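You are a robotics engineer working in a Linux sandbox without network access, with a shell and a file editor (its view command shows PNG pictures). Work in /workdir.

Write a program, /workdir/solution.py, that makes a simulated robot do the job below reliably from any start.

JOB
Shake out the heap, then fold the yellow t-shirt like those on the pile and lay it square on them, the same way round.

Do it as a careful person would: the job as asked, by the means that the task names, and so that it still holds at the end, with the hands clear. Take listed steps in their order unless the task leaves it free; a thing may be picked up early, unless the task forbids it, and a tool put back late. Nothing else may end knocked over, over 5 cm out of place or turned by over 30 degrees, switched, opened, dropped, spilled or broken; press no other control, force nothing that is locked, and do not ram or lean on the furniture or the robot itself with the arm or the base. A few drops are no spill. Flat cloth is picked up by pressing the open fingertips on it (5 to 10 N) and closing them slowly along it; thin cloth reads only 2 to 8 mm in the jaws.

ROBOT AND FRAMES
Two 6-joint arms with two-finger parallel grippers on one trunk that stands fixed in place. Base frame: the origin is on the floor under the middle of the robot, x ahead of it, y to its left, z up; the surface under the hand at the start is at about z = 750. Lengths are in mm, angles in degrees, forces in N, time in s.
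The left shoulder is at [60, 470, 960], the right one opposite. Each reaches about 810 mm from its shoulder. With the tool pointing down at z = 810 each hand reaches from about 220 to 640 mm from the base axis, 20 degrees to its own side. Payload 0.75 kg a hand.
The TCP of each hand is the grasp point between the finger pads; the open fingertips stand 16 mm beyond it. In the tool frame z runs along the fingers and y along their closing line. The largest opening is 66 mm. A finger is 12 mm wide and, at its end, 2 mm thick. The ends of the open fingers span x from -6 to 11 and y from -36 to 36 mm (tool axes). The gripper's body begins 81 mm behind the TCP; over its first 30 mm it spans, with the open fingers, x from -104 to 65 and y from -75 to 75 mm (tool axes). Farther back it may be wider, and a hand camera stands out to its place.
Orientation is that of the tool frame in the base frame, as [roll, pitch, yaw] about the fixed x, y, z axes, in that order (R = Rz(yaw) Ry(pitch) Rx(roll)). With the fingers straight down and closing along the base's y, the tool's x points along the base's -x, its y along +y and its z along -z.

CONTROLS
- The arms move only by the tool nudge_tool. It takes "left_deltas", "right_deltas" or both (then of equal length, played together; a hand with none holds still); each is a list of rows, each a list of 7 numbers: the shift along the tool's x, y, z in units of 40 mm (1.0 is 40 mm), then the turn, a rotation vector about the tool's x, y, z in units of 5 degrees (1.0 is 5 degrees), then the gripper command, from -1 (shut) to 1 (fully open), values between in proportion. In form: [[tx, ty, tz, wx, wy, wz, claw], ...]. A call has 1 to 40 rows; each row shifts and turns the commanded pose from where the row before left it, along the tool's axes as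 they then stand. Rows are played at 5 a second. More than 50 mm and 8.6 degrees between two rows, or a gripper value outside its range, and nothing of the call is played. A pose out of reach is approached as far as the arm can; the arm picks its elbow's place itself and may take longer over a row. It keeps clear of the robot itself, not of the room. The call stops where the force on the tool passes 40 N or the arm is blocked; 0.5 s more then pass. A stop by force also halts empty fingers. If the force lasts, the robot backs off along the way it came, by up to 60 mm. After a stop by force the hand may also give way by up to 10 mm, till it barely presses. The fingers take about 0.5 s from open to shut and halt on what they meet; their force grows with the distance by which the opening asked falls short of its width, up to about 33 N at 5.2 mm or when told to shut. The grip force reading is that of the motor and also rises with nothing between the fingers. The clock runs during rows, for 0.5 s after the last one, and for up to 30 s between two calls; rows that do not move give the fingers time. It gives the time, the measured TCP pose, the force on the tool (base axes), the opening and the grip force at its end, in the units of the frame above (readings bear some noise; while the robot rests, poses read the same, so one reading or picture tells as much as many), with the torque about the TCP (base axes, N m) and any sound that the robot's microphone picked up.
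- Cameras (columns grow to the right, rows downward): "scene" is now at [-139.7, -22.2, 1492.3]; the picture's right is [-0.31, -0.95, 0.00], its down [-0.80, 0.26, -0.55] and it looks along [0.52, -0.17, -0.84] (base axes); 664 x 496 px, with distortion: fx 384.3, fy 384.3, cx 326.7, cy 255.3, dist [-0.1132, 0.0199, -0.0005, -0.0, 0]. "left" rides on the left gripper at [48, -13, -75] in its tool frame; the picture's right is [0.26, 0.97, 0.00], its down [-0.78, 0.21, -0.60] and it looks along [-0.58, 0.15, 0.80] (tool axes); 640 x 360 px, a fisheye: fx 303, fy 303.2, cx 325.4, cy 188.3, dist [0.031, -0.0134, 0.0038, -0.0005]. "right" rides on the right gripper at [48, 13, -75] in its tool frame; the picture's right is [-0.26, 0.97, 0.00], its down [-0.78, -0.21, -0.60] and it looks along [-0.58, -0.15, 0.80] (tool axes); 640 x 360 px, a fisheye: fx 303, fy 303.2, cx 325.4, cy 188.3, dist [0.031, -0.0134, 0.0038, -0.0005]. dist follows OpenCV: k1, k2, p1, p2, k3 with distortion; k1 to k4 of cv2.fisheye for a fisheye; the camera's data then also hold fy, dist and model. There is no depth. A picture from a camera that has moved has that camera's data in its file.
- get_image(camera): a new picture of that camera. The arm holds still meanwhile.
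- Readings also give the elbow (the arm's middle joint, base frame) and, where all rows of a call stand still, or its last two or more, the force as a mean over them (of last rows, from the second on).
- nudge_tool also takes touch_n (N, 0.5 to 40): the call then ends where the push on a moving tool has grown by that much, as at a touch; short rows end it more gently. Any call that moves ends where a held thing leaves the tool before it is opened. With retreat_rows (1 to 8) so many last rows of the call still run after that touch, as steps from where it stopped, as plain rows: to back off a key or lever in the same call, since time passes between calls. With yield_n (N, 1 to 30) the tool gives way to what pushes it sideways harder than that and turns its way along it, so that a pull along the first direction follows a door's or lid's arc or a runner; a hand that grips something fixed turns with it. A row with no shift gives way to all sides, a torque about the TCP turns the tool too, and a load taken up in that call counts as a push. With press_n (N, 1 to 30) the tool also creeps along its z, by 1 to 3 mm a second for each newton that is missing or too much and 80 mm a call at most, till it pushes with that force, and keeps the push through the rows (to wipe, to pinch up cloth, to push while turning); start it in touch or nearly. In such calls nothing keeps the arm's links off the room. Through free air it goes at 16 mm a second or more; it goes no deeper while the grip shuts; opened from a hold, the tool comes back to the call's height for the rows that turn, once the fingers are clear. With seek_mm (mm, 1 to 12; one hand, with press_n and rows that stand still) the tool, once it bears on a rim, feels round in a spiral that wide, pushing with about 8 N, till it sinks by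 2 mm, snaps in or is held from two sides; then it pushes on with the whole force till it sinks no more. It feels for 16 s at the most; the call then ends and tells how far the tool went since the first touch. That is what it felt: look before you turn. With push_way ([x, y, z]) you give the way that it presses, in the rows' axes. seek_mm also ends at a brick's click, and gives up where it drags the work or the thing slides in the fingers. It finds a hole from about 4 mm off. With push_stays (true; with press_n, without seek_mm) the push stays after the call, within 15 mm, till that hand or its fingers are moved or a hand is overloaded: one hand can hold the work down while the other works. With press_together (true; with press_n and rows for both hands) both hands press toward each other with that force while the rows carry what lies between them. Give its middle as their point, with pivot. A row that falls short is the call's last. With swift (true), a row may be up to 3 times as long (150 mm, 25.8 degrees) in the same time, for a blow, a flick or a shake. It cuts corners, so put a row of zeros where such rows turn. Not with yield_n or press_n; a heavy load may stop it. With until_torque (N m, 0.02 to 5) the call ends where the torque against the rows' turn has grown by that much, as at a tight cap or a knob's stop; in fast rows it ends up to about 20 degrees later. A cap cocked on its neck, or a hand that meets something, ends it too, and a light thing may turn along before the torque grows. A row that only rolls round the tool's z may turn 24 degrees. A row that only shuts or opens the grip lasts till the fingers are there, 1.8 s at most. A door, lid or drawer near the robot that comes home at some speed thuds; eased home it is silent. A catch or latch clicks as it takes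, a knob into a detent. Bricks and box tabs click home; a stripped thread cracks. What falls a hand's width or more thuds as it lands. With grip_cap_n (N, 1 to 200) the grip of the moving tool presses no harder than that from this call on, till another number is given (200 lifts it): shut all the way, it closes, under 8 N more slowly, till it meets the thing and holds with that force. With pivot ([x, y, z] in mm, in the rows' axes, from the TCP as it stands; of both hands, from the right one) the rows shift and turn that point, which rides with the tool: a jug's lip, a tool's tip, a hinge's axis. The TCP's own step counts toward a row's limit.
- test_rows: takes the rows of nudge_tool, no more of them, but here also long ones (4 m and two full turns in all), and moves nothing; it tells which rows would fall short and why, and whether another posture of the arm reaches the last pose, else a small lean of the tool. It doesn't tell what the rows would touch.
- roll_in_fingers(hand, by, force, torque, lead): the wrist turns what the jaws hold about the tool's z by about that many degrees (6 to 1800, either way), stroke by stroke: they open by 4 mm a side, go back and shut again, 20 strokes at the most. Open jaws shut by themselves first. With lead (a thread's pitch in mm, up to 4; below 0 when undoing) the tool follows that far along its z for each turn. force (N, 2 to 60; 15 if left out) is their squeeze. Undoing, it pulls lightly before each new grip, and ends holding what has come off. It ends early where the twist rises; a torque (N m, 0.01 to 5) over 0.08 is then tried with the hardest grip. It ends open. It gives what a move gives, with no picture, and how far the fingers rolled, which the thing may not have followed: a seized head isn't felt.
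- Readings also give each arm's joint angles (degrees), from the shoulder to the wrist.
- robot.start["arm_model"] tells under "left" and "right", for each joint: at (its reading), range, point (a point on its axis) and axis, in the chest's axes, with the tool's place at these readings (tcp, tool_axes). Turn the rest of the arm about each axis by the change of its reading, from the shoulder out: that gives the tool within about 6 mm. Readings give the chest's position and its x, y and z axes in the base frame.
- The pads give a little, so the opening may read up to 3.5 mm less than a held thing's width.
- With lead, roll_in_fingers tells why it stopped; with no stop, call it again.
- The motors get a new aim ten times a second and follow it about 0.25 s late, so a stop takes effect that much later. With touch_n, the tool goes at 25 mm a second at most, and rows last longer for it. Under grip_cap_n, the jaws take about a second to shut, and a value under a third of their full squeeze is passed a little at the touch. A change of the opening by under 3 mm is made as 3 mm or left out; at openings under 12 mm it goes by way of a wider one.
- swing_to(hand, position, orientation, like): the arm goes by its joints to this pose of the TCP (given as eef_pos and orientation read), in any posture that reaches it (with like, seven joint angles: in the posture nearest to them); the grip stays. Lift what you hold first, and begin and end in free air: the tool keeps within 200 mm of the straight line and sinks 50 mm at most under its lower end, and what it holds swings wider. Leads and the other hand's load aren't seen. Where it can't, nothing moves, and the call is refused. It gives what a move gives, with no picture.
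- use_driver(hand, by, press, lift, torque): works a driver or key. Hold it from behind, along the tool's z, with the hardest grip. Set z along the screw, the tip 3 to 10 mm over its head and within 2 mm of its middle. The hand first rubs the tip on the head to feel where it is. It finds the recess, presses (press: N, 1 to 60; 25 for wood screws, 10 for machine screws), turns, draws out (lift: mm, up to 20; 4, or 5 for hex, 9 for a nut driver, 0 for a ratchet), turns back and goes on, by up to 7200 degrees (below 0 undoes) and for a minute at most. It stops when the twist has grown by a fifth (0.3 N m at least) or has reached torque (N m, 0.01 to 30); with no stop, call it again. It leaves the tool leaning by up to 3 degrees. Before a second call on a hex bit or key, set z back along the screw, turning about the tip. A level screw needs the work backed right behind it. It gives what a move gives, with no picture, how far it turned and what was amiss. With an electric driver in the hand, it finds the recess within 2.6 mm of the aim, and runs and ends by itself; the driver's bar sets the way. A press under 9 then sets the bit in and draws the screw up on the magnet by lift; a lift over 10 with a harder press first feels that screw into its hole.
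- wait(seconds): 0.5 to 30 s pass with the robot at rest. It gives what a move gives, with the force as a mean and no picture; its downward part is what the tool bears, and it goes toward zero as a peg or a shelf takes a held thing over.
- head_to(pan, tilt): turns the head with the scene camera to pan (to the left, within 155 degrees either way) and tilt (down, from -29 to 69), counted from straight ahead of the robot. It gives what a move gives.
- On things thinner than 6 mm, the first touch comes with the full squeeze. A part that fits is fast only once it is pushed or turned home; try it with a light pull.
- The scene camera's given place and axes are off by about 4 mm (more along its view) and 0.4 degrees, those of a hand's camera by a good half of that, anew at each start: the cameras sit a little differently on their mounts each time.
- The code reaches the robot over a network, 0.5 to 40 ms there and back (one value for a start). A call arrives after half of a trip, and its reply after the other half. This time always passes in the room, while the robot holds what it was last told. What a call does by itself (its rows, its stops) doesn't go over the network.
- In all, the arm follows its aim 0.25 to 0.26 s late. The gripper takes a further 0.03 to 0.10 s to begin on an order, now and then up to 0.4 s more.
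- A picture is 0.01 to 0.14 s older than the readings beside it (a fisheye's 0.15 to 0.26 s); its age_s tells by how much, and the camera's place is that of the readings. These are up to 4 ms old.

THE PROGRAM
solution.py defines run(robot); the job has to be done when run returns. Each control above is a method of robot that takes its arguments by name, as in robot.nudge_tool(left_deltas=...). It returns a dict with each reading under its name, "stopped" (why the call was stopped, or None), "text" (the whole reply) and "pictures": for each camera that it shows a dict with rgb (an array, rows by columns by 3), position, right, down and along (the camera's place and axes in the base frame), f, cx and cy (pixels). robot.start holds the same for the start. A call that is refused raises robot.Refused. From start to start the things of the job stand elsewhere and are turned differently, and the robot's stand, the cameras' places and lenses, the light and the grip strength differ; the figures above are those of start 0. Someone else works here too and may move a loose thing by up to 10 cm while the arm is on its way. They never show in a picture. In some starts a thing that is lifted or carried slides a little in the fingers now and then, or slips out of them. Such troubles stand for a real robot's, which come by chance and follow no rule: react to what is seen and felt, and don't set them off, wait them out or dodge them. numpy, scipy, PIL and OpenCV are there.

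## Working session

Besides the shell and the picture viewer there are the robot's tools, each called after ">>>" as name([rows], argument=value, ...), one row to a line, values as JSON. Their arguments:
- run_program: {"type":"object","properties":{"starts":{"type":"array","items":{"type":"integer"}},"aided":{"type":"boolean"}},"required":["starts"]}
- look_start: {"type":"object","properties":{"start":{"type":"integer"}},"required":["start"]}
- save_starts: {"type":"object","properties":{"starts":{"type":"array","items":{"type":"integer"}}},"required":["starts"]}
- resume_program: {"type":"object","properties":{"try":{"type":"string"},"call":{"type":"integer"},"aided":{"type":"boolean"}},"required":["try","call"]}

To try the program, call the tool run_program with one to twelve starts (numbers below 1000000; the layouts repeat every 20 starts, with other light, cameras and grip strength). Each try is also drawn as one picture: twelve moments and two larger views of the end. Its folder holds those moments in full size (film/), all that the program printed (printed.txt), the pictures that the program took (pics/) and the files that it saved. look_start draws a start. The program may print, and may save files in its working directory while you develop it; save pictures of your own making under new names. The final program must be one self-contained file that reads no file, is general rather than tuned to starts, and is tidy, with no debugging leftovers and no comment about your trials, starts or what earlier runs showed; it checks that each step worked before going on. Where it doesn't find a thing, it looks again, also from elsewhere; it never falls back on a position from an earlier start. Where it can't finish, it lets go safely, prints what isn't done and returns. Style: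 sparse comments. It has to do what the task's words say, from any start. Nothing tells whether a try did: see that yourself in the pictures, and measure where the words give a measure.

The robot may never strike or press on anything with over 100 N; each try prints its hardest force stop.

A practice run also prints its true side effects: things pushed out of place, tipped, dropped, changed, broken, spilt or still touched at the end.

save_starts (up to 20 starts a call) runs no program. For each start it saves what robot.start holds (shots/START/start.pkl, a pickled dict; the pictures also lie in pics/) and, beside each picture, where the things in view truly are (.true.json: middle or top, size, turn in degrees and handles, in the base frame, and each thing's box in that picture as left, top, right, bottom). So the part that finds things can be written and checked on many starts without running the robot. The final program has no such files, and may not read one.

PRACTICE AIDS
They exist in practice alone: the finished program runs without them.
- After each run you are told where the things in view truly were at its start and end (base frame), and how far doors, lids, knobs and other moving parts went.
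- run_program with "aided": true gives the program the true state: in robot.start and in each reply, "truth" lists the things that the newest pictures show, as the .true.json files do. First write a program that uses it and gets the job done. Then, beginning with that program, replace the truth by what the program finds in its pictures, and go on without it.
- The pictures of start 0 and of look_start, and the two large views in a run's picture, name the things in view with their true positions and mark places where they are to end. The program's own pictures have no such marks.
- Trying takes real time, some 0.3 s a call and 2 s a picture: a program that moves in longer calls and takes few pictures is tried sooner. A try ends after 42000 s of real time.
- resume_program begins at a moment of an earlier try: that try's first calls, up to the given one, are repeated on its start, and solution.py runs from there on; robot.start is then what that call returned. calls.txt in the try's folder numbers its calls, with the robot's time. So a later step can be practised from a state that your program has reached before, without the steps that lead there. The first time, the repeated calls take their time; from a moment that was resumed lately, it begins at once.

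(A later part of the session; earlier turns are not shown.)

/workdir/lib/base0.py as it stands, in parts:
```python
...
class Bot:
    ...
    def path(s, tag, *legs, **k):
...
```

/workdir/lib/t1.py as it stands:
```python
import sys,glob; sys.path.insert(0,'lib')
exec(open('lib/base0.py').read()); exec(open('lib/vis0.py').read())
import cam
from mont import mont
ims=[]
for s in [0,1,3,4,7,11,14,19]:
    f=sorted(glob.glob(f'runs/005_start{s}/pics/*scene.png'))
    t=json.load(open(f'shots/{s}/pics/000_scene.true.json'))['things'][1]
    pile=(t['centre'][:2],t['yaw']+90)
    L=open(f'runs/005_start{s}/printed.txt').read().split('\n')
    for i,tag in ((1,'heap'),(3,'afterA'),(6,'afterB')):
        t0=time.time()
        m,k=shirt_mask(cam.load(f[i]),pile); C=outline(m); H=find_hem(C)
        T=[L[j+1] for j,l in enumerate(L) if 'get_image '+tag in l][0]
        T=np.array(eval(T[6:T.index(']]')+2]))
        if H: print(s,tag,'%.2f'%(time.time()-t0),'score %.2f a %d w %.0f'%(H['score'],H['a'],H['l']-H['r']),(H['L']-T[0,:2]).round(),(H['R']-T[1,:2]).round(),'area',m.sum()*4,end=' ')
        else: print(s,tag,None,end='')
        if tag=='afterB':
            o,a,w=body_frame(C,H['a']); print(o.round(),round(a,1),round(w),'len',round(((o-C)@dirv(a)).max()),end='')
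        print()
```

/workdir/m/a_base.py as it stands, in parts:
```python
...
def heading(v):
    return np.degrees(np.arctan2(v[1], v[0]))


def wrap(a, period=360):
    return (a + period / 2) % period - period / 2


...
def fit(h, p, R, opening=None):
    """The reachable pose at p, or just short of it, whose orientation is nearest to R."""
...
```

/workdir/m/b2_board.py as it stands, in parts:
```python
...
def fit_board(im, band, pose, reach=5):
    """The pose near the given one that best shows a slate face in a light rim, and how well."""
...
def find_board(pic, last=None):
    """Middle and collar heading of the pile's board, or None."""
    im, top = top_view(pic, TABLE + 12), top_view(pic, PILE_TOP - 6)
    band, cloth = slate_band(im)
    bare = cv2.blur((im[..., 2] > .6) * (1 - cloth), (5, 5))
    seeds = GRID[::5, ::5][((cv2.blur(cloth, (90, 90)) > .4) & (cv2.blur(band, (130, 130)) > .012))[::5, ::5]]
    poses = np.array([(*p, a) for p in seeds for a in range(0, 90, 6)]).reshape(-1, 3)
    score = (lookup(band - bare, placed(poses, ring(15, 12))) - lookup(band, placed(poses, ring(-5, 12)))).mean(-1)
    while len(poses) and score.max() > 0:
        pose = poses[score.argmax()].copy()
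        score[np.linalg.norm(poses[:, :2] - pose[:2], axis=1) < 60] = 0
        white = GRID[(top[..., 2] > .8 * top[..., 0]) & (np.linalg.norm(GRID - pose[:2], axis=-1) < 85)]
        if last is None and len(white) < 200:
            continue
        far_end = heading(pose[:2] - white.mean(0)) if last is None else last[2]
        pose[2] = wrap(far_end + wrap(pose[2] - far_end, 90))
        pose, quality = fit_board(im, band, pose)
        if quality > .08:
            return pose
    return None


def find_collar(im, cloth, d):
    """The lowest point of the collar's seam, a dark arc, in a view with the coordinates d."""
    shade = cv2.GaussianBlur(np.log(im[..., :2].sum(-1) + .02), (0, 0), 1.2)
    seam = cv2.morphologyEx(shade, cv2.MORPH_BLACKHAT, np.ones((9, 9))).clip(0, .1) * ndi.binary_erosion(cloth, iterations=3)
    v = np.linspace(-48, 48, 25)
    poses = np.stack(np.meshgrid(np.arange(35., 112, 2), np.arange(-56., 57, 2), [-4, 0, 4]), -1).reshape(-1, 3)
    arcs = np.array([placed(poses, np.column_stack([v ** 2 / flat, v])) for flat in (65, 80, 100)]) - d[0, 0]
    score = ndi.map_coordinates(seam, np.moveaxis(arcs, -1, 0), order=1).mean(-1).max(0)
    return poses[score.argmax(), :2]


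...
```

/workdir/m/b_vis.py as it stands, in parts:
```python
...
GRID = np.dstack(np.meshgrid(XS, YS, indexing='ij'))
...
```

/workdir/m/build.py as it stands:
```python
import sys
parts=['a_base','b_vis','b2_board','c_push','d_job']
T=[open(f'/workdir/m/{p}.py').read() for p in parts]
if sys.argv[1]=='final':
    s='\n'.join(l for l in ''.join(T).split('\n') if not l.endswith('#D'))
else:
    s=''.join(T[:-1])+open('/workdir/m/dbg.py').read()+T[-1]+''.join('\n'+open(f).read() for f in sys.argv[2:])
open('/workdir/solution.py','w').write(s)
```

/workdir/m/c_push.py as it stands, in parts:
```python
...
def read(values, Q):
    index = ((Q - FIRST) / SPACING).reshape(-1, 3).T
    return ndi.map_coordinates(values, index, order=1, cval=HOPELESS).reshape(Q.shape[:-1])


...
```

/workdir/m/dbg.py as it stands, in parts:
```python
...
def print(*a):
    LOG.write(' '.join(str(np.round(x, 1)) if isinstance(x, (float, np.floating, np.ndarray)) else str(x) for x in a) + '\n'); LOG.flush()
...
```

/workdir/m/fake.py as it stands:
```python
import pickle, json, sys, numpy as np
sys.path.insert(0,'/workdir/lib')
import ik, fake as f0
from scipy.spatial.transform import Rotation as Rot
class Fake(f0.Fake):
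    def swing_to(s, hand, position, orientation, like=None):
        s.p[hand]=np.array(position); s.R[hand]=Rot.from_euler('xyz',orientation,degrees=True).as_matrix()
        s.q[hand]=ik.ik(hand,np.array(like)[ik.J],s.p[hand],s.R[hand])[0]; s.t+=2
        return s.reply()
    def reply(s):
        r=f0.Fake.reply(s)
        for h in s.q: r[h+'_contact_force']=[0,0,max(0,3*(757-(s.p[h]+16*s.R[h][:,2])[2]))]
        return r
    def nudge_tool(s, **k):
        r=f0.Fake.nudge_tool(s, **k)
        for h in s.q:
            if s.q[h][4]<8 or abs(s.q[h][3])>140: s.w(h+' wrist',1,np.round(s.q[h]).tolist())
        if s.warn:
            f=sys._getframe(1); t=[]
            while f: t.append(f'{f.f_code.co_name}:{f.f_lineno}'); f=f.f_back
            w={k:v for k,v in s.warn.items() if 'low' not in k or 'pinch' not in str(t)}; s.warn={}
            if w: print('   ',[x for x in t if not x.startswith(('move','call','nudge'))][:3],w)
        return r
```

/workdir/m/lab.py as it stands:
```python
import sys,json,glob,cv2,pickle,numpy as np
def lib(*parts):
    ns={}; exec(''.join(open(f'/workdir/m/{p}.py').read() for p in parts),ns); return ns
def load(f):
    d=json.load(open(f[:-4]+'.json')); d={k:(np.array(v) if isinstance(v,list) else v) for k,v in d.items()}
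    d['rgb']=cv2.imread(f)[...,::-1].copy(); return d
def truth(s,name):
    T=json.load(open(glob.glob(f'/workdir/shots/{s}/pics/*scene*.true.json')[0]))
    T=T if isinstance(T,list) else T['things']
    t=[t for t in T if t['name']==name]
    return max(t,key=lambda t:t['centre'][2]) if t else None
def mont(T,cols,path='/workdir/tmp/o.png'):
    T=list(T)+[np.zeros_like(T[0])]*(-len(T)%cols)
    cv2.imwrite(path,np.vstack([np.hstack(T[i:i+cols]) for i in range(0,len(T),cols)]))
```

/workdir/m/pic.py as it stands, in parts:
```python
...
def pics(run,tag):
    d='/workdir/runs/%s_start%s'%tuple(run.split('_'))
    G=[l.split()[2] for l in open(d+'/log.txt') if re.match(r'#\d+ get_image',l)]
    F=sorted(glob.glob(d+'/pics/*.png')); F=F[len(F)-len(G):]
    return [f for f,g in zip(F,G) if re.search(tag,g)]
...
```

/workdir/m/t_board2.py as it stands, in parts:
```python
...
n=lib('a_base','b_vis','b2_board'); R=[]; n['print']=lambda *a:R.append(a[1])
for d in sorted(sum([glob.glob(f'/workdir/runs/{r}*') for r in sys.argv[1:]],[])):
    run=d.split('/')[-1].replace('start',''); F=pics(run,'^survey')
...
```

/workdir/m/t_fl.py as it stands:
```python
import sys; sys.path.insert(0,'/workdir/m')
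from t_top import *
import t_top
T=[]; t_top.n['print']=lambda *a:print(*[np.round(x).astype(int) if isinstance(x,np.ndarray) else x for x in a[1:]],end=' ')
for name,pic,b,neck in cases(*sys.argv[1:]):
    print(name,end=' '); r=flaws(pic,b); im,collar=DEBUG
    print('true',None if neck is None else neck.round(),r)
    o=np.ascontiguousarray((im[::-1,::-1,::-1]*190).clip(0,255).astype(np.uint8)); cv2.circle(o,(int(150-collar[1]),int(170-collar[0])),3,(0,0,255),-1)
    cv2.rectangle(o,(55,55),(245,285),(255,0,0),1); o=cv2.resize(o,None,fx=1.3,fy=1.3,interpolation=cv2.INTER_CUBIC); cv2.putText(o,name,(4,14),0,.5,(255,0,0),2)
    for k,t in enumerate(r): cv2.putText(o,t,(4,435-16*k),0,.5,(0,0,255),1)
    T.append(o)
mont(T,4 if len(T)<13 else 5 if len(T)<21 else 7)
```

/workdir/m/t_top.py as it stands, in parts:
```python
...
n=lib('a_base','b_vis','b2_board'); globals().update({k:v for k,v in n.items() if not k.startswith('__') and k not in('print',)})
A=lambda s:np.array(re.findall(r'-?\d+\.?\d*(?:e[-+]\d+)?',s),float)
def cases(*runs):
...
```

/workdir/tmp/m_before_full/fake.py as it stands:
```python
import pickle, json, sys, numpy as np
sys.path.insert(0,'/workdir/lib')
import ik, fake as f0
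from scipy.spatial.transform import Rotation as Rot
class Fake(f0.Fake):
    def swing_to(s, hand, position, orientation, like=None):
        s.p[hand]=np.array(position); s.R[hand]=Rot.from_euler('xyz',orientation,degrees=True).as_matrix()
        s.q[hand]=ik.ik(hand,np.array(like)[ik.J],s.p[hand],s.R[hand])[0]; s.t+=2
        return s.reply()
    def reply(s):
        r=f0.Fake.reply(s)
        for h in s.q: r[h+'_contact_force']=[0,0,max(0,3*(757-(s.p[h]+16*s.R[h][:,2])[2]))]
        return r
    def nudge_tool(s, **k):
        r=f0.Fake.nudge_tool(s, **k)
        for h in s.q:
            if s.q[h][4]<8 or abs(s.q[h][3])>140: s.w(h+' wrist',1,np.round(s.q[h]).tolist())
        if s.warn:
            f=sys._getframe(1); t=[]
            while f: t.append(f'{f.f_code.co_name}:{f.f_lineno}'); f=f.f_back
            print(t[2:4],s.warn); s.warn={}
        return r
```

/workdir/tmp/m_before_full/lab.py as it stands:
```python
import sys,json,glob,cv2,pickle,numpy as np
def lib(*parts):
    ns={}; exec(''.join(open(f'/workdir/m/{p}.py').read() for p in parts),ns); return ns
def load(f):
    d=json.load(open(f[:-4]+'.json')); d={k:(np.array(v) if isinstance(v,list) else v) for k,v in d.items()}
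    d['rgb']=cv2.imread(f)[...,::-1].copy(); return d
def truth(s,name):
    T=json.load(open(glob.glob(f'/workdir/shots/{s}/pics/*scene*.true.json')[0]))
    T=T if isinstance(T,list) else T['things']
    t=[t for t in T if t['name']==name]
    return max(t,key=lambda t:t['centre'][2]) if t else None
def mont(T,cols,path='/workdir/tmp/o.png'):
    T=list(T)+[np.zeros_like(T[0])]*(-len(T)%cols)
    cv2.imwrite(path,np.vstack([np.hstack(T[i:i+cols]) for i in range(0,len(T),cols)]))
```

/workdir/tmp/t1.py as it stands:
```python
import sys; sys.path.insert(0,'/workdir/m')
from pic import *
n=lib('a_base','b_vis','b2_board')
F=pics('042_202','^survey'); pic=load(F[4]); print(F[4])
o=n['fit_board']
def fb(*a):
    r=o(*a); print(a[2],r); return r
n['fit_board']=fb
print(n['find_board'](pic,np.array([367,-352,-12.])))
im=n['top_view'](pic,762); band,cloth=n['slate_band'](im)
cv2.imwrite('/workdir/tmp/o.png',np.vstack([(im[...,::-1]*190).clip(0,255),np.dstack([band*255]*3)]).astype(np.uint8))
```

View /workdir/tmp/o.png

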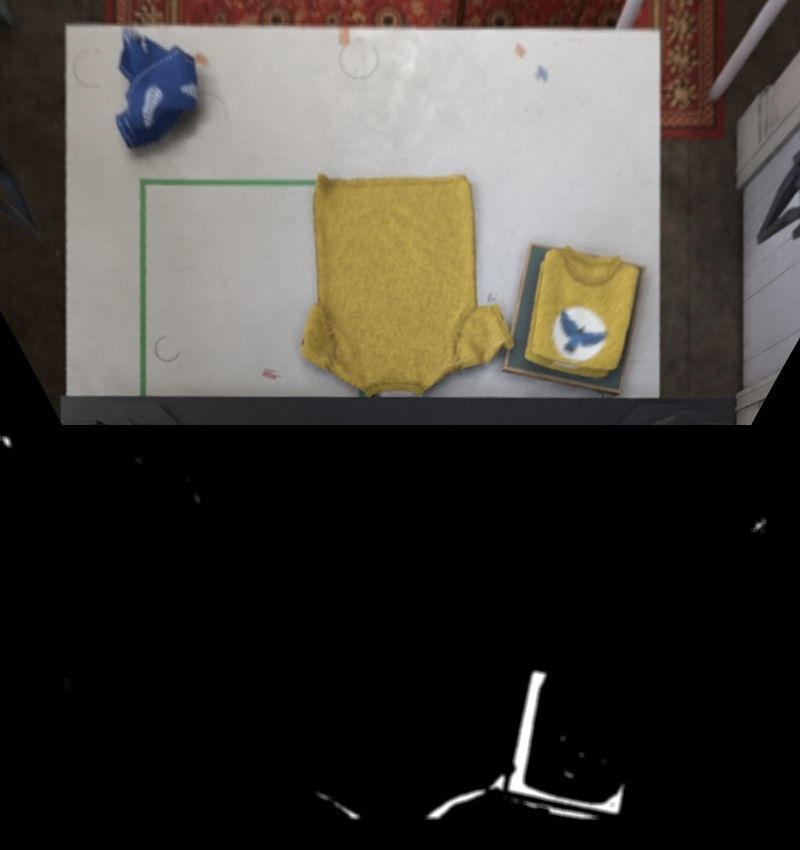

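```bash
cd /workdir && grep -n "get_image.*survey" runs/042_start202/log.txt | cut -c1-80; cat m/pic.py
```

```text
6:#3 get_image survey<slide_board<spread.s dt 1 05:17 clock None stop None
21:#9 get_image survey<slide_board<spread.s dt 3 05:18 clock None stop None
36:#15 get_image survey<slide_board<spread.s dt 1 05:18 clock None stop None
100:#37 get_image survey<slide_board<spread.s dt 4 05:33 clock None stop None
155:#55 get_image survey<slide_board<spread.s dt 1 05:41 clock None stop None
296:#104 get_image survey<slide_board<bring_near.s dt 1 06:00 clock None stop No
309:#109 get_image survey<slide_board<bring_near.s dt 1 06:01 clock None stop No
324:#115 get_image survey<slide_board<bring_near.s dt 1 06:01 clock None stop No
339:#121 get_image survey<slide_board<bring_near.s dt 1 06:02 clock None stop No
417:#152 get_image survey<slide_board<push_back.s dt 1 06:18 clock None stop Non
432:#158 get_image survey<slide_board<push_back.s dt 2 06:19 clock None stop Non
445:#163 get_image survey<slide_board<push_back.s dt 1 06:20 clock None stop Non
460:#169 get_image survey<slide_board<push_back.s dt 1 06:20 clock None stop Non
463:#170 get_image survey<check_pile.s dt 1 06:20 clock None stop None
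"""python3 m/pic.py cols size RUN_START:tagregex[:k][@x0,x1,y0,y1] ... ; tag as in log, k-th match (default all)"""
import sys,re; sys.path.insert(0,'/workdir/m')
from lab import *
def pics(run,tag):
    d='/workdir/runs/%s_start%s'%tuple(run.split('_'))
    G=[l.split()[2] for l in open(d+'/log.txt') if re.match(r'#\d+ get_image',l)]
    F=sorted(glob.glob(d+'/pics/*.png')); F=F[len(F)-len(G):]
    return [f for f,g in zip(F,G) if re.search(tag,g)]
if __name__=='__main__':
    cols,size=int(sys.argv[1]),int(sys.argv[2]); T=[]
    for it in sys.argv[3:]:
        it,*c=it.split('@'); runs,tag,*k=it.split(':'); r,ss=runs.split('_')
        for s in ss.split(','):
            F=pics(r+'_'+s,tag)
            if k: F=[F[int(i)] if -len(F)<=int(i)<len(F) else None for i in k[0].split(',')]
            for f in F:
                im=cv2.imread(f) if f else np.zeros((496,664,3),np.uint8)
                if c and (not f or 'scene' in f): x0,x1,y0,y1=map(int,c[0].split(',')); im=im[y0:y1,x0:x1]
                q=size/max(im.shape[:2]); im=cv2.resize(im,None,fx=q,fy=q,interpolation=cv2.INTER_CUBIC if q>1 else cv2.INTER_AREA)
                cv2.putText(im,f'{s} {f.split("/")[-1][:5] if f else ""}',(4,14),0,.5,(255,0,0),2); T.append(im)
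    H=max(t.shape[0] for t in T); mont([cv2.copyMakeBorder(t,0,H-t.shape[0],0,size-t.shape[1],0) for t in T],cols)
```

```bash
cd /workdir && python3 - <<'E'
p='m/b2_board.py'; s=open(p).read()
old=s[s.index("    while len(poses) and score.max() > 0:"):s.index("def find_collar")]
new='''    found = [(None, .08)]
    while len(poses) and score.max() > 0 and len(found) < 6:
        pose = poses[score.argmax()].copy()
        score[np.linalg.norm(poses[:, :2] - pose[:2], axis=1) < 60] = 0
        white = GRID[(top[..., 2] > .8 * top[..., 0]) & (np.linalg.norm(GRID - pose[:2], axis=-1) < 85)]
        if last is None and len(white) < 200:
            continue
        far_end = heading(pose[:2] - white.mean(0)) if last is None else last[2]
        pose[2] = wrap(far_end + wrap(pose[2] - far_end, 90))
        found.append(fit_board(im, band, pose))
    return max(found, key=lambda fit: fit[1])[0]


'''
s=s.replace(old,new); open(p,'w').write(s)
E
python3 tmp/t1.py
cat > m/t_board3.py <<'E'
import sys,re,time; sys.path.insert(0,'/workdir/m')
from pic import *
n=lib('a_base','b_vis','b2_board'); Q=[]
o=n['fit_board']
def fb(*a):
    r=o(*a); Q.append(r); return r
n['fit_board']=fb
for d in sorted(sum([glob.glob(f'/workdir/runs/{r}*') for r in sys.argv[1:]],[])):
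    run=d.split('/')[-1].replace('start',''); F=pics(run,'^survey')
    Tr=[np.array(re.findall(r'-?\d+\.?\d*',l.split('true')[0]),float) for l in open(d+'/log.txt') if l.startswith('board')]
    last=None; out=[]; t=time.time()
    for f,tr in zip(F,Tr):
        Q.clear(); b=n['find_board'](load(f),last); last=b if b is not None else last
        if b is None: out.append('NONE'); continue
        other=max([q for p,q in Q if np.linalg.norm(p[:2]-b[:2])>15]+[0])
        out.append(('!!%s'%(b-tr) if len(tr)!=3 or abs(b-tr).max()>2.1 else '')+'%d/%d'%(100*max(q for p,q in Q),100*other))
    print(run,'%.1fs'%((time.time()-t)/len(F)),' '.join(out))
E
timeout 560 python3 m/t_board3.py 042_ 039_
```

```text
/workdir/runs/042_start202/pics/065_scene.png
[ 400. -140.   -6.] (array([ 405., -151.,  -10.]), np.float32(0.096245624))
[ 360. -350.  -18.] (array([ 367., -351.,  -12.]), np.float32(0.18147504))
[330. -10.  24.] (array([333., -13.,  24.]), np.float32(0.0272946))
[ 250. -340.    0.] (array([ 262., -334.,   -8.]), np.float32(0.045941982))
[ 260. -120.   -6.] (array([ 274., -128.,  -10.]), np.float32(0.04218143))
[ 367. -351.  -12.]
039_200 0.2s 14/0 15/2 16/1 15/0 15/5 15/6 14/0 14/0
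039_201 0.2s 12/0 12/3 13/6 13/0 13/0 12/0 11/0 11/0
039_202 0.3s 23/0 22/9 17/4 17/5 18/9 17/4 17/9 16/7 13/7 12/7 12/8 13/7 17/9 16/7 17/7 17/6 17/6
039_203 0.2s 14/0 14/0 14/0 13/0 16/8 15/8 13/0 13/0
039_204 0.2s 16/0 16/3 16/7 16/0 16/0 16/0 15/0 15/0
039_205 0.2s 18/0 18/5 18/6 20/9 18/5 18/0 17/0 18/0 18/7 18/7
039_206 0.2s 22/0 18/6 19/0 17/5 17/5 17/5 18/8 17/5 18/0 16/0 17/5 17/0 17/0
039_207 0.3s 17/8 17/7 18/8 17/7 17/9 17/9 16/6 16/6
039_208 0.2s 18/0 19/2 18/3 19/2 18/0 19/9 14/0 14/0 15/0
039_209 0.2s 16/7 16/7 17/8 15/7 17/8 16/6 15/6 15/6
039_210 0.3s 13/0 10/5 13/1 8/2 13/6 14/5 12/0 13/6 9/5 9/5 9/5 9/5 9/5 9/5
039_211 0.2s 20/7 21/7 21/9 20/7 20/7 18/7 19/7 19/7
042_200 0.2s 14/0 15/3 15/1 15/0 15/6 15/6 14/0 14/0
042_201 0.2s 12/0 12/4 13/1 12/0 13/0 13/0 11/0 11/0
042_202 0.2s 23/0 21/9 17/4 17/5 18/9 17/4 18/9 17/8 18/6 17/6 18/7 18/7 17/6 18/6
042_203 0.2s 14/0 14/0 15/0 14/0 16/8 15/8 13/0 13/0
042_204 0.2s 15/0 15/3 16/8 15/0 16/0 16/0 15/0 15/0 15/0
042_205 0.2s 18/0 18/0 18/0 20/8 18/0 19/9 18/0 18/0 18/0
042_206 0.2s 22/0 18/6 19/0 17/5 17/0 18/0 18/8 17/0 18/0 17/0 17/5 18/0 18/0
042_207 0.3s 17/8 17/8 18/8 17/7 17/8 17/8 16/6 16/6
042_208 0.2s 18/0 19/3 18/3 19/8 18/0 19/7 19/0 17/0 17/0 17/3 17/0 17/3 17/2 17/0 18/2 17/0 19/0 18/0 20/0 20/0
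042_209 0.2s 16/7 16/7 17/8 15/7 17/7 16/7 16/6 15/6
042_211 0.2s 20/7 21/7 21/9 20/7 20/7 19/7 18/6 18/6
042_212 0.2s 14/0 12/0 12/1 13/6 12/0 13/0 12/0 14/0 14/0
```

```bash
cd /workdir && python3 m/build.py dev && (timeout 300 python3 m/dry.py 3 2>&1 | grep -v platform | tail -1 | cut -c1-200)
```

```text
3 time 208 cpu 4 []
```

>>> run_program(starts=[313,314,315,316,317,318,319,300,302,303,308,311])

```text
start 313: the program ran to its end; ended at 233 s after 187 calls; force stops 1, the hardest at 40 N; side effects: none; picture: runs/043_start313/film.png
truly, at the start (base frame, mm): t-shirt middle [505.0, 41.0, 780.0], its own corners (two of the hem, then the upper outer ends) [[479.0, 39.0, 762.0], [498.0, 24.0, 751.0], [541.0, -59.0, 751.0], [504.0, 145.0, 766.0]], the middle of its top edge [560.0, 47.0, 752.0], 22% lying open; folded t-shirt middle [471.0, -340.0, 793.0], turned -66.0 degrees; folded t-shirt middle [472.0, -341.0, 772.0], turned -68.0 degrees; shirt board middle [470.0, -339.0, 756.0], turned -67.0 degrees
truly, at the end (base frame, mm): t-shirt middle [469.0, -338.0, 818.0], its own corners (two of the hem, then the upper outer ends) [[512.0, -256.0, 814.0], [562.0, -391.0, 828.0], [549.0, -386.0, 827.0], [472.0, -300.0, 816.0]], the middle of its top edge [582.0, -293.0, 800.0], 27% lying open; folded t-shirt middle [475.0, -339.0, 793.0], turned -69.0 degrees; folded t-shirt middle [476.0, -338.0, 772.0], turned -70.0 degrees; shirt board middle [474.0, -338.0, 756.0], turned -69.0 degrees

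start 314: the program ran to its end; ended at 196 s after 155 calls; force stops 0; side effects: none; picture: runs/043_start314/film.png
truly, at the start (base frame, mm): t-shirt middle [444.0, -133.0, 780.0], its own corners (two of the hem, then the upper outer ends) [[420.0, -144.0, 762.0], [443.0, -152.0, 751.0], [511.0, -215.0, 751.0], [408.0, -36.0, 766.0]], the middle of its top edge [493.0, -109.0, 752.0], 22% lying open; folded t-shirt middle [383.0, -439.0, 793.0], turned -80.0 degrees; folded t-shirt middle [386.0, -432.0, 772.0], turned -81.0 degrees; shirt board middle [382.0, -438.0, 756.0], turned -80.0 degrees
truly, at the end (base frame, mm): t-shirt middle [376.0, -459.0, 818.0], its own corners (two of the hem, then the upper outer ends) [[456.0, -378.0, 811.0], [445.0, -512.0, 819.0], [438.0, -504.0, 824.0], [422.0, -424.0, 813.0]], the middle of its top edge [492.0, -450.0, 805.0], 28% lying open; folded t-shirt middle [381.0, -450.0, 793.0], turned -83.0 degrees; folded t-shirt middle [385.0, -444.0, 772.0], turned -84.0 degrees; shirt board middle [381.0, -449.0, 756.0], turned -83.0 degrees

start 315: the program ran to its end; ended at 174 s after 146 calls; force stops 0; side effects: none; picture: runs/043_start315/film.png
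truly, at the start (base frame, mm): t-shirt middle [384.0, 27.0, 780.0], its own corners (two of the hem, then the upper outer ends) [[360.0, 16.0, 762.0], [383.0, 9.0, 751.0], [450.0, -56.0, 751.0], [349.0, 125.0, 766.0]], the middle of its top edge [433.0, 51.0, 752.0], 22% lying open; folded t-shirt middle [485.0, -301.0, 793.0], turned -60.0 degrees; folded t-shirt middle [485.0, -303.0, 772.0], turned -61.0 degrees; shirt board middle [484.0, -300.0, 756.0], turned -60.0 degrees
truly, at the end (base frame, mm): t-shirt middle [496.0, -299.0, 818.0], its own corners (two of the hem, then the upper outer ends) [[547.0, -186.0, 808.0], [581.0, -335.0, 818.0], [558.0, -332.0, 827.0], [511.0, -247.0, 828.0]], the middle of its top edge [602.0, -264.0, 794.0], 27% lying open; folded t-shirt middle [488.0, -303.0, 793.0], turned -61.0 degrees; folded t-shirt middle [488.0, -306.0, 772.0], turned -62.0 degrees; shirt board middle [487.0, -302.0, 756.0], turned -61.0 degrees

start 316: the program ran to its end; ended at 184 s after 153 calls; force stops 0; side effects: none; picture: runs/043_start316/film.png
truly, at the start (base frame, mm): t-shirt middle [374.0, 48.0, 780.0], its own corners (two of the hem, then the upper outer ends) [[351.0, 34.0, 762.0], [375.0, 29.0, 751.0], [449.0, -28.0, 751.0], [330.0, 142.0, 766.0]], the middle of its top edge [421.0, 76.0, 752.0], 22% lying open; folded t-shirt middle [493.0, -350.0, 793.0], turned -104.0 degrees; folded t-shirt middle [494.0, -352.0, 772.0], turned -105.0 degrees; shirt board middle [493.0, -348.0, 756.0], turned -104.0 degrees
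truly, at the end (base frame, mm): t-shirt middle [480.0, -388.0, 820.0], its own corners (two of the hem, then the upper outer ends) [[549.0, -299.0, 809.0], [558.0, -450.0, 824.0], [519.0, -439.0, 826.0], [525.0, -300.0, 824.0]], the middle of its top edge [600.0, -380.0, 804.0], 27% lying open; folded t-shirt middle [485.0, -382.0, 793.0], turned -80.0 degrees; folded t-shirt middle [488.0, -375.0, 772.0], turned -82.0 degrees; shirt board middle [484.0, -380.0, 756.0], turned -81.0 degrees

start 317: the program ran to its end; ended at 174 s after 147 calls; force stops 0; side effects: none; picture: runs/043_start317/film.png
truly, at the start (base frame, mm): t-shirt middle [382.0, 61.0, 780.0], its own corners (two of the hem, then the upper outer ends) [[360.0, 46.0, 762.0], [384.0, 42.0, 751.0], [462.0, -10.0, 751.0], [331.0, 151.0, 766.0]], the middle of its top edge [427.0, 92.0, 752.0], 22% lying open; folded t-shirt middle [408.0, -328.0, 793.0], turned -86.0 degrees; folded t-shirt middle [412.0, -325.0, 772.0], turned -88.0 degrees; shirt board middle [407.0, -327.0, 756.0], turned -87.0 degrees
truly, at the end (base frame, mm): t-shirt middle [408.0, -321.0, 818.0], its own corners (two of the hem, then the upper outer ends) [[484.0, -269.0, 809.0], [459.0, -407.0, 812.0], [478.0, -352.0, 809.0], [437.0, -238.0, 827.0]], the middle of its top edge [525.0, -307.0, 799.0], 27% lying open; folded t-shirt middle [407.0, -326.0, 793.0], turned -90.0 degrees; folded t-shirt middle [408.0, -325.0, 772.0], turned -91.0 degrees; shirt board middle [406.0, -324.0, 756.0], turned -90.0 degrees

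start 318: the program ran to its end; ended at 201 s after 163 calls; force stops 0; side effects: none; picture: runs/043_start318/film.png
truly, at the start (base frame, mm): t-shirt middle [423.0, 74.0, 780.0], its own corners (two of the hem, then the upper outer ends) [[398.0, 68.0, 762.0], [419.0, 56.0, 751.0], [472.0, -21.0, 751.0], [410.0, 177.0, 766.0]], the middle of its top edge [477.0, 87.0, 752.0], 22% lying open; folded t-shirt middle [502.0, -331.0, 793.0], turned -106.0 degrees; folded t-shirt middle [503.0, -332.0, 772.0], turned -107.0 degrees; shirt board middle [502.0, -329.0, 756.0], turned -107.0 degrees
truly, at the end (base frame, mm): t-shirt middle [465.0, -341.0, 819.0], its own corners (two of the hem, then the upper outer ends) [[551.0, -277.0, 815.0], [525.0, -429.0, 816.0], [500.0, -401.0, 832.0], [524.0, -263.0, 829.0]], the middle of its top edge [577.0, -360.0, 805.0], 27% lying open; folded t-shirt middle [474.0, -341.0, 793.0], turned -93.0 degrees; folded t-shirt middle [476.0, -343.0, 772.0], turned -94.0 degrees; shirt board middle [474.0, -340.0, 756.0], turned -93.0 degrees

start 319: the program ran to its end; ended at 182 s after 152 calls; force stops 0; side effects: none; picture: runs/043_start319/film.png
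truly, at the start (base frame, mm): t-shirt middle [450.0, -186.0, 780.0], its own corners (two of the hem, then the upper outer ends) [[423.0, -186.0, 762.0], [441.0, -203.0, 751.0], [472.0, -290.0, 751.0], [462.0, -83.0, 766.0]], the middle of its top edge [504.0, -188.0, 752.0], 22% lying open; folded t-shirt middle [401.0, -467.0, 793.0], turned -90.0 degrees; folded t-shirt middle [403.0, -467.0, 772.0], turned -91.0 degrees; shirt board middle [401.0, -466.0, 756.0], turned -91.0 degrees
truly, at the end (base frame, mm): t-shirt middle [382.0, -469.0, 817.0], its own corners (two of the hem, then the upper outer ends) [[467.0, -427.0, 815.0], [437.0, -559.0, 811.0], [434.0, -530.0, 816.0], [414.0, -406.0, 828.0]], the middle of its top edge [499.0, -493.0, 792.0], 28% lying open; folded t-shirt middle [383.0, -460.0, 793.0], turned -98.0 degrees; folded t-shirt middle [384.0, -465.0, 772.0], turned -99.0 degrees; shirt board middle [383.0, -458.0, 756.0], turned -99.0 degrees

start 300: the program ran to its end; ended at 501 s after 417 calls; force stops 0; side effects: none; picture: runs/043_start300/film.png
truly, at the start (base frame, mm): t-shirt middle [338.0, -33.0, 780.0], its own corners (two of the hem, then the upper outer ends) [[312.0, -38.0, 762.0], [333.0, -50.0, 751.0], [383.0, -129.0, 751.0], [327.0, 71.0, 766.0]], the middle of its top edge [391.0, -21.0, 752.0], 22% lying open; folded t-shirt middle [400.0, -419.0, 793.0], turned -99.0 degrees; folded t-shirt middle [401.0, -425.0, 772.0], turned -100.0 degrees; shirt board middle [400.0, -417.0, 756.0], turned -100.0 degrees
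truly, at the end (base frame, mm): t-shirt middle [392.0, -421.0, 818.0], its own corners (two of the hem, then the upper outer ends) [[467.0, -371.0, 811.0], [463.0, -466.0, 809.0], [441.0, -476.0, 833.0], [422.0, -350.0, 816.0]], the middle of its top edge [513.0, -419.0, 805.0], 28% lying open; folded t-shirt middle [406.0, -423.0, 793.0], turned -92.0 degrees; folded t-shirt middle [407.0, -424.0, 772.0], turned -93.0 degrees; shirt board middle [405.0, -421.0, 756.0], turned -93.0 degrees

start 302: the program ran to its end; ended at 537 s after 432 calls; force stops 0; side effects: none; picture: runs/043_start302/film.png
truly, at the start (base frame, mm): t-shirt middle [489.0, 43.0, 780.0], its own corners (two of the hem, then the upper outer ends) [[464.0, 37.0, 762.0], [485.0, 25.0, 751.0], [540.0, -51.0, 751.0], [473.0, 146.0, 766.0]], the middle of its top edge [543.0, 57.0, 752.0], 22% lying open; folded t-shirt middle [426.0, -332.0, 793.0], turned -120.0 degrees; folded t-shirt middle [426.0, -328.0, 772.0], turned -122.0 degrees; shirt board middle [427.0, -331.0, 756.0], turned -121.0 degrees
truly, at the end (base frame, mm): t-shirt middle [406.0, -352.0, 817.0], its own corners (two of the hem, then the upper outer ends) [[498.0, -311.0, 811.0], [459.0, -450.0, 811.0], [443.0, -419.0, 815.0], [451.0, -285.0, 831.0]], the middle of its top edge [515.0, -388.0, 794.0], 30% lying open; folded t-shirt middle [402.0, -353.0, 793.0], turned -103.0 degrees; folded t-shirt middle [403.0, -356.0, 772.0], turned -105.0 degrees; shirt board middle [402.0, -351.0, 756.0], turned -104.0 degrees

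start 303: the program ran to its end; ended at 801 s after 660 calls; force stops 1, the hardest at 49 N; side effects: none; picture: runs/043_start303/film.png
truly, at the start (base frame, mm): t-shirt middle [410.0, -9.0, 780.0], its own corners (two of the hem, then the upper outer ends) [[392.0, -28.0, 762.0], [416.0, -27.0, 751.0], [502.0, -63.0, 751.0], [343.0, 70.0, 766.0]], the middle of its top edge [448.0, 31.0, 752.0], 21% lying open; folded t-shirt middle [420.0, -435.0, 793.0], turned -60.0 degrees; folded t-shirt middle [420.0, -437.0, 772.0], turned -62.0 degrees; shirt board middle [419.0, -434.0, 756.0], turned -61.0 degrees
truly, at the end (base frame, mm): t-shirt middle [362.0, 117.0, 755.0], its own corners (two of the hem, then the upper outer ends) [[573.0, 268.0, 755.0], [562.0, -29.0, 752.0], [234.0, -116.0, 764.0], [324.0, 342.0, 772.0]], the middle of its top edge [342.0, 93.0, 756.0], 74% lying open; folded t-shirt middle [420.0, -449.0, 793.0], turned -59.0 degrees; folded t-shirt middle [419.0, -451.0, 772.0], turned -60.0 degrees; shirt board middle [419.0, -448.0, 756.0], turned -60.0 degrees

start 308: the program ran to its end; ended at 915 s after 753 calls; force stops 3, the hardest at 40 N; side effects: none; picture: runs/043_start308/film.png
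truly, at the start (base frame, mm): t-shirt middle [401.0, -93.0, 780.0], its own corners (two of the hem, then the upper outer ends) [[374.0, -93.0, 762.0], [392.0, -110.0, 751.0], [423.0, -196.0, 751.0], [413.0, 10.0, 766.0]], the middle of its top edge [455.0, -95.0, 752.0], 22% lying open; folded t-shirt middle [468.0, -339.0, 793.0], turned -93.0 degrees; folded t-shirt middle [469.0, -340.0, 772.0], turned -94.0 degrees; shirt board middle [467.0, -337.0, 756.0], turned -93.0 degrees
truly, at the end (base frame, mm): t-shirt middle [332.0, 42.0, 756.0], its own corners (two of the hem, then the upper outer ends) [[290.0, 309.0, 752.0], [410.0, 189.0, 756.0], [436.0, -126.0, 751.0], [477.0, 52.0, 756.0]], the middle of its top edge [308.0, -148.0, 759.0], 56% lying open; folded t-shirt middle [478.0, -323.0, 793.0], turned -79.0 degrees; folded t-shirt middle [479.0, -315.0, 772.0], turned -81.0 degrees; shirt board middle [475.0, -319.0, 756.0], turned -80.0 degrees

start 311: the program ran to its end; ended at 181 s after 149 calls; force stops 0; side effects: none; picture: runs/043_start311/film.png
truly, at the start (base frame, mm): t-shirt middle [330.0, 48.0, 780.0], its own corners (two of the hem, then the upper outer ends) [[306.0, 37.0, 762.0], [329.0, 30.0, 751.0], [395.0, -36.0, 751.0], [296.0, 146.0, 766.0]], the middle of its top edge [380.0, 71.0, 752.0], 22% lying open; folded t-shirt middle [424.0, -392.0, 793.0], turned -80.0 degrees; folded t-shirt middle [427.0, -385.0, 772.0], turned -81.0 degrees; shirt board middle [423.0, -391.0, 756.0], turned -80.0 degrees
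truly, at the end (base frame, mm): t-shirt middle [425.0, -391.0, 821.0], its own corners (two of the hem, then the upper outer ends) [[496.0, -353.0, 805.0], [495.0, -446.0, 805.0], [457.0, -463.0, 819.0], [459.0, -289.0, 821.0]], the middle of its top edge [541.0, -382.0, 797.0], 25% lying open; folded t-shirt middle [423.0, -386.0, 793.0], turned -83.0 degrees; folded t-shirt middle [428.0, -381.0, 772.0], turned -84.0 degrees; shirt board middle [424.0, -386.0, 756.0], turned -84.0 degrees
```

```bash
cd /workdir && python3 m/t_fl.py 043 && for s in 300 302 303 308 313; do echo == $s; grep -E "^(Not done|Trying|choice|flat|tuck|looks|neat|top|   RETRY|SHORT)" runs/043_start$s/log.txt | cut -c1-150; done
```

```text
043_300 [ 4 -2  8 12] [ 7  3  8 16] 7520 5 [61  0] [-5 -6 -1] true None ['something sticks out']
043_300 [2 0 6 2] [5 4 4 6] 7922 0 [53  8] [-8 -7  0] true None []
043_300 [2 0 6 2] [5 3 4 9] 7861 0 [53  8] [-10  -1   0] true None []
043_302 [ 2  8 26  2] [ 4  6 13  1] 7984 0 [61 -8] [-10 -10   1] true None ['it stands over the pile']
043_302 [  2 -10   2  10] [4 1 2 6] 7926 21 [ 71 -12] [ -8 -13   0] true None []
043_302 [  4 -10   2  10] [5 1 1 6] 7820 30 [ 71 -16] [-12  -8   2] true None []
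043_303 [ 14 -18  -4  14] [ 2  5  2 11] 7617 1412 [ 83 -20] [-10  -9   0] true None ['it is short of the near edge']
043_303 [ 0  6  4 10] [5 6 2 5] 6475 18 [51 34] [ 7 -5  0] true None ['it is not smooth', 'its collar is off the middle']
043_308 [-2 28 14  2] [11 15  9  2] 7896 0 [39 24] [ 14 -22   2] true None ['it stands over the pile', 'something sticks out', 'its collar is off the middle']
043_311 [ 0 -8  4  2] [ 2  1 10  2] 7296 115 [ 69 -16] [ 5 21  2] true None []
043_311 [ 2 -8  4  2] [ 3  1 10  2] 7290 163 [ 69 -16] [11 16  2] true None []
043_313 [ 0 -6  8  2] [3 2 6 7] 7431 34 [65  4] [-13  -4   2] true None []
043_313 [ 0 -6 12  2] [3 3 8 1] 7435 35 [65  8] [-15   0   2] true None []
043_314 [ 0 -2 -4 10] [3 1 3 5] 8461 0 [ 55 -18] [-12   2   2] true None []
043_314 [ 0 -2 -4 10] [3 1 2 5] 8365 0 [ 55 -16] [-11  10   2] true None []
043_315 [  2 -12  -2   6] [3 2 2 6] 8027 399 [ 69 -22] [ 7 -7  2] true None []
043_315 [  2 -10  -2   8] [4 2 2 6] 7972 350 [ 69 -22] [ 6 -7  2] true None []
043_316 [ 4 -4 -6  6] [8 2 2 4] 8308 0 [ 63 -14] [-26  12  -2] true None []
043_316 [ 4 -4 -6  4] [7 1 3 3] 8259 0 [ 63 -22] [-22  23  -2] true None []
043_317 [ 6 -8  4  8] [6 2 6 4] 8283 3 [69 16] [ 22 -10  -2] true None []
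043_317 [  8 -12   4   8] [7 0 5 3] 8283 9 [69 16] [ 21 -16  -2] true None []
043_318 [ 0 -4 14  6] [ 8  1 12  3] 8107 0 [ 57 -20] [20 21  2] true None []
043_318 [ 2 -4 14  4] [ 3  1 12  2] 8083 0 [ 57 -20] [23 16  2] true None []
043_319 [  8 -12  -6  12] [10  1  3  6] 8181 48 [ 73 -22] [ -3 -37   0] true None []
043_319 [ 10 -12  -4  10] [10  1  3  6] 8139 39 [ 73 -20] [-22 -32   0] true None []
== 300
choice ends ['ends', 'alone']
flat 94.0 304.7 -293.9 [538.3  29. ] -1.8
choice hem ['hem', 'ends', 'alone']
flat 138.2 316.1 -431.3 [650.9   7. ] -1.3
top -353.7 length 228.8
neat 239.5 [[83, 86, 89, 91, 90, 88, 87, 87, 87, 87], [83, 86, 90, 91, 91, 91, 89, 88, 87, 86]]
SHORT left 15 [ 226.9 -283.2  831. ]
looks [ 3.5 -2.5  7.5 11.5] [ 7.  3.  8. 16.] 7520 5 [61.  0.] [-5. -6. -1.]
Trying again: something sticks out
choice ends ['ends', 'alone']
Trying again: the cloth slipped from a hand
choice alone ['ends', 'alone']
choice ends ['ends', 'alone']
choice third ['third', 'ends', 'alone']
flat 79.1 254.8 -401.3 [407.1 292.7] 80.6
choice ends ['ends', 'alone']
flat 101.2 95.8 -474.2 [319.8 294.2] 118.4
choice ends ['ends', 'alone']
choice third ['third', 'ends', 'alone']
flat 104.6 318.9 -338.1 [560.6 113.7] 10.2
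choice hem ['hem', 'ends', 'alone']
flat 137.9 317.0 -433.3 [650.7  -1.3] -0.8
   RETRY ['left']
   RETRY ['left']
   RETRY ['left']
Trying again: the fingers caught no cloth
tuck left 109.3 -30
top -390.0 length 231.1
top -390.0 length 222.1
neat 235.1 [[95, 97, 99, 100, 100, 100, 99, 98, 95, 94], [84, 85, 87, 87, 87, 87, 90, 91, 92, 95]]
looks [ 1.5 -0.5  5.5  1.5] [5. 4. 4. 6.] 7922 0 [53.  8.] [-8. -7.  0.]
looks [ 1.5 -0.5  5.5  1.5] [5. 3. 4. 9.] 7861 0 [53.  8.] [-10.  -1.   0.]
== 302
choice ends ['ends', 'alone']
flat 92.4 295.4 -287.4 [537.5  26.2] -1.0
choice hem ['hem', 'ends', 'alone']
flat 135.9 309.5 -430.0 [650.   -4.9] 0.0
top -356.7 length 235.2
top -356.7 length 221.2
neat 237.5 [[91, 93, 97, 97, 99, 99, 99, 97, 96, 95], [95, 93, 96, 97, 97, 95, 95, 96, 96, 95]]
looks [ 1.5  8.5 26.5  2.5] [ 4.  6. 13.  1.] 7984 0 [61. -8.] [-10. -10.   1.]
Trying again: it stands over the pile
choice ends ['ends', 'alone']
choice third ['third', 'ends', 'alone']
choice ends ['ends', 'alone']
flat 82.6 131.0 -417.5 [341.9 263.3] 102.2
choice ends ['ends', 'alone']
choice third ['third', 'ends', 'alone']
flat 93.2 275.4 -345.0 [568.3  49.4] -6.5
choice hem ['hem', 'ends', 'alone']
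flat 118.3 315.9 -410.1 [649.1  11.5] -0.5
choice sleeves ['sleeves', 'hem', 'ends', 'alone']
flat 131.2 310.0 -407.4 [627.4  76.8] -3.5
choice hem ['hem', 'ends', 'alone']
flat 134.3 307.7 -427.6 [644.7  23.6] 3.0
top -352.6 length 235.4
top -352.6 length 219.8
neat 236.2 [[96, 97, 98, 100, 100, 99, 99, 99, 98, 97], [85, 88, 91, 91, 93, 95, 96, 98, 98, 97]]
looks [  1.5 -10.5   2.5   9.5] [4. 1. 2. 6.] 7926 21 [ 71. -12.] [ -8.  -13.    0.5]
looks [  3.5 -10.5   2.5   9.5] [5. 1. 1. 6.] 7820 30 [ 71. -16.] [-12.   -8.    1.5]
== 303
choice ends ['ends', 'alone']
flat 93.1 300.2 -290.6 [536.7  12.1] 1.0
choice hem ['hem', 'ends', 'alone']
flat 136.6 312.1 -429.7 [653.    1.6] -1.9
top -357.3 length 231.6
top -357.3 length 223.6
neat 239.4 [[87, 91, 94, 94, 94, 94, 94, 92, 90, 89], [95, 96, 96, 96, 94, 93, 92, 92, 92, 90]]
looks [ 13.5 -18.5  -4.5  13.5] [ 2.  5.  2. 11.] 7617 1412 [ 83. -20.] [-10.   -9.   -0.5]
Trying again: it is short of the near edge
choice ends ['ends', 'alone']
choice third ['third', 'ends', 'alone']
flat 84.0 271.5 -363.9 [409.3 277.2] 80.2
choice ends ['ends', 'alone']
choice third ['third', 'ends', 'alone']
choice ends ['ends', 'alone']
choice side ['side', 'ends', 'alone']
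choice hem ['hem', 'ends', 'alone']
flat 117.7 226.8 -417.2 [668.6   1.7] -7.0
choice sleeves ['sleeves', 'hem', 'ends', 'alone']
flat 117.2 316.0 -390.0 [621.4  42.2] -2.0
choice hem ['hem', 'ends', 'alone']
flat 133.6 311.8 -429.2 [658.5   2.3] -0.7
top -373.7 length 226.7
neat 248.3 [[83, 85, 85, 88, 90, 90, 92, 94, 94, 94], [92, 103, 105, 107, 107, 106, 103, 100, 98, 97]]
looks [-0.5  5.5  3.5  9.5] [5.  6.4 2.  5. ] 6475 18 [51. 34.] [ 7.  -5.  -0.5]
Trying again: it is not smooth, its collar is off the middle
choice ends ['ends', 'alone']
flat 68.6 121.1 -397.9 [ 304.3 -164.6] -117.5
choice hem ['hem', 'ends', 'alone']
Trying again: stopped in row 15 (left hand): the arm was blocked (arm near the other arm); the commanded pose is now the measured one
flat 68.5 120.8 -396.8 [ 303.6 -164.2] -117.8
choice ends ['hem', 'ends', 'alone']
choice third ['third', 'ends', 'alone']
flat 106.9 119.2 -408.5 [354.2 260.6] 122.7
choice ends ['ends', 'alone']
choice third ['third', 'ends', 'alone']
choice ends ['ends', 'alone']
choice third ['third', 'ends', 'alone']
flat 101.9 275.5 -420.6 [ 421.3 -103.4] -76.4
choice hem ['hem', 'ends', 'alone']
choice hem ['hem', 'ends', 'alone']
Trying again: the cloth slipped from a hand
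choice ends ['hem', 'ends', 'alone']
   RETRY ['left']
   RETRY ['left']
   RETRY ['left']
Trying again: the fingers caught no cloth
choice alone ['hem', 'ends', 'alone']
choice ends ['ends', 'alone']
choice third ['third', 'ends', 'alone']
Not done: the shirt would not lie flat
Not done: the shirt does not lie as it should: it is not on the pile
== 308
choice ends ['ends', 'alone']
   RETRY ['right']
   RETRY ['right']
   RETRY ['right']
Trying again: the fingers caught no cloth
choice alone ['ends', 'alone']
choice ends ['ends', 'alone']
choice third ['third', 'ends', 'alone']
flat 90.1 238.5 -372.2 [523.4 183. ] 35.0
choice hem ['hem', 'ends', 'alone']
choice hem ['hem', 'ends', 'alone']
flat 115.0 266.7 -432.0 [ 6.567e+02 -1.000e-01] -0.7
choice sleeves ['sleeves', 'hem', 'ends', 'alone']
flat 131.8 304.4 -411.2 [630.9  78.6] -3.2
choice hem ['hem', 'ends', 'alone']
flat 136.4 308.7 -433.3 [647.4   7. ] -1.8
tuck left 108.8 -320
top -354.4 length 224.8
neat 233.5 [[83, 86, 98, 101, 99, 94, 91, 90, 87, 85], [85, 86, 89, 90, 89, 90, 90, 87, 84, 86]]
SHORT left 6 [ 543.9 -168.3 1020.6]
SHORT left 6 [ 551.5 -165.7  965.6]
SHORT left 9 [ 558.6 -166.9  956.9]
looks [-1.5 28.5 13.5  2.5] [11. 15.  9.  2.] 7896 0 [39. 24.] [ 14. -22.   2.]
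Trying again: it stands over the pile, something sticks out, its collar is off the middle
flat 48.7 133.9 -253.8 [498.4 -86.1] -56.1
choice ends ['ends', 'alone']
flat 87.6 278.5 -382.9 [408.8 223.1] 73.3
choice ends ['ends', 'alone']
choice third ['third', 'ends', 'alone']
flat 99.2 313.7 -361.2 [560.4 102.5] 15.3
choice hem ['hem', 'ends', 'alone']
choice side ['side', 'ends', 'alone']
choice hem ['hem', 'ends', 'alone']
flat 127.5 303.6 -429.2 [654.6 -11.4] -5.1
tuck right 166.4 -280
tuck left 131.4 -340
tuck left 115.7 -300
top -369.0 length 208.2
top -369.0 length 214.7
neat 242.6 [[118, 130, 132, 129, 124, 119, 113, 109, 107, 106], [95, 98, 103, 104, 102, 103, 103, 103, 103, 103]]
Trying again: the fold is not neat
choice ends ['ends', 'alone']
flat 53.3 113.7 -304.2 [249.3 202.1] -230.6
choice hem ['hem', 'ends', 'alone']
Trying again: the cloth slipped from a hand
choice alone ['ends', 'alone']
choice ends ['ends', 'alone']
   RETRY ['right']
choice third ['third', 'ends', 'alone']
   RETRY ['right']
flat 67.2 125.9 -465.2 [441.5 325. ] 66.2
choice ends ['ends', 'alone']
choice third ['third', 'ends', 'alone']
choice ends ['ends', 'alone']
   RETRY ['right']
   RETRY ['right']
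   RETRY ['right']
Trying again: the fingers caught no cloth
choice alone ['ends', 'alone']
choice ends ['ends', 'alone']
   RETRY ['right']
   RETRY ['right']
choice third ['third', 'ends', 'alone']
choice ends ['ends', 'alone']
choice third ['third', 'ends', 'alone']
choice ends ['ends', 'alone']
   RETRY ['right']
   RETRY ['right']
Not done: the shirt would not lie flat
Not done: the shirt does not lie as it should: it is not on the pile
== 313
choice ends ['ends', 'alone']
flat 95.1 288.0 -293.8 [536.5  19.9] -2.9
choice hem ['hem', 'ends', 'alone']
flat 140.6 313.3 -434.5 [647.2  -3.8] 2.3
tuck left 128.2 -310
top -345.7 length 232.8
top -345.7 length 225.9
neat 236.2 [[87, 91, 95, 96, 96, 96, 94, 94, 91, 89], [86, 87, 87, 89, 88, 87, 88, 89, 89, 89]]
SHORT left 18 [ 349.5 -266.2  825.5]
SHORT left 24 [ 320.1 -283.5  819.1]
SHORT left 18 [ 318.4 -284.5  835.1]
SHORT left 30 [ 285.  -304.6  831.1]
looks [ 0.5 -6.5  8.5  1.5] [3. 2. 6. 7.] 7431 34 [65.  4.] [-13.  -4.   2.]
looks [ 0.5 -6.5 11.5  2.5] [3. 3. 8. 1.] 7435 35 [65.  8.] [-15.   0.   2.]
```

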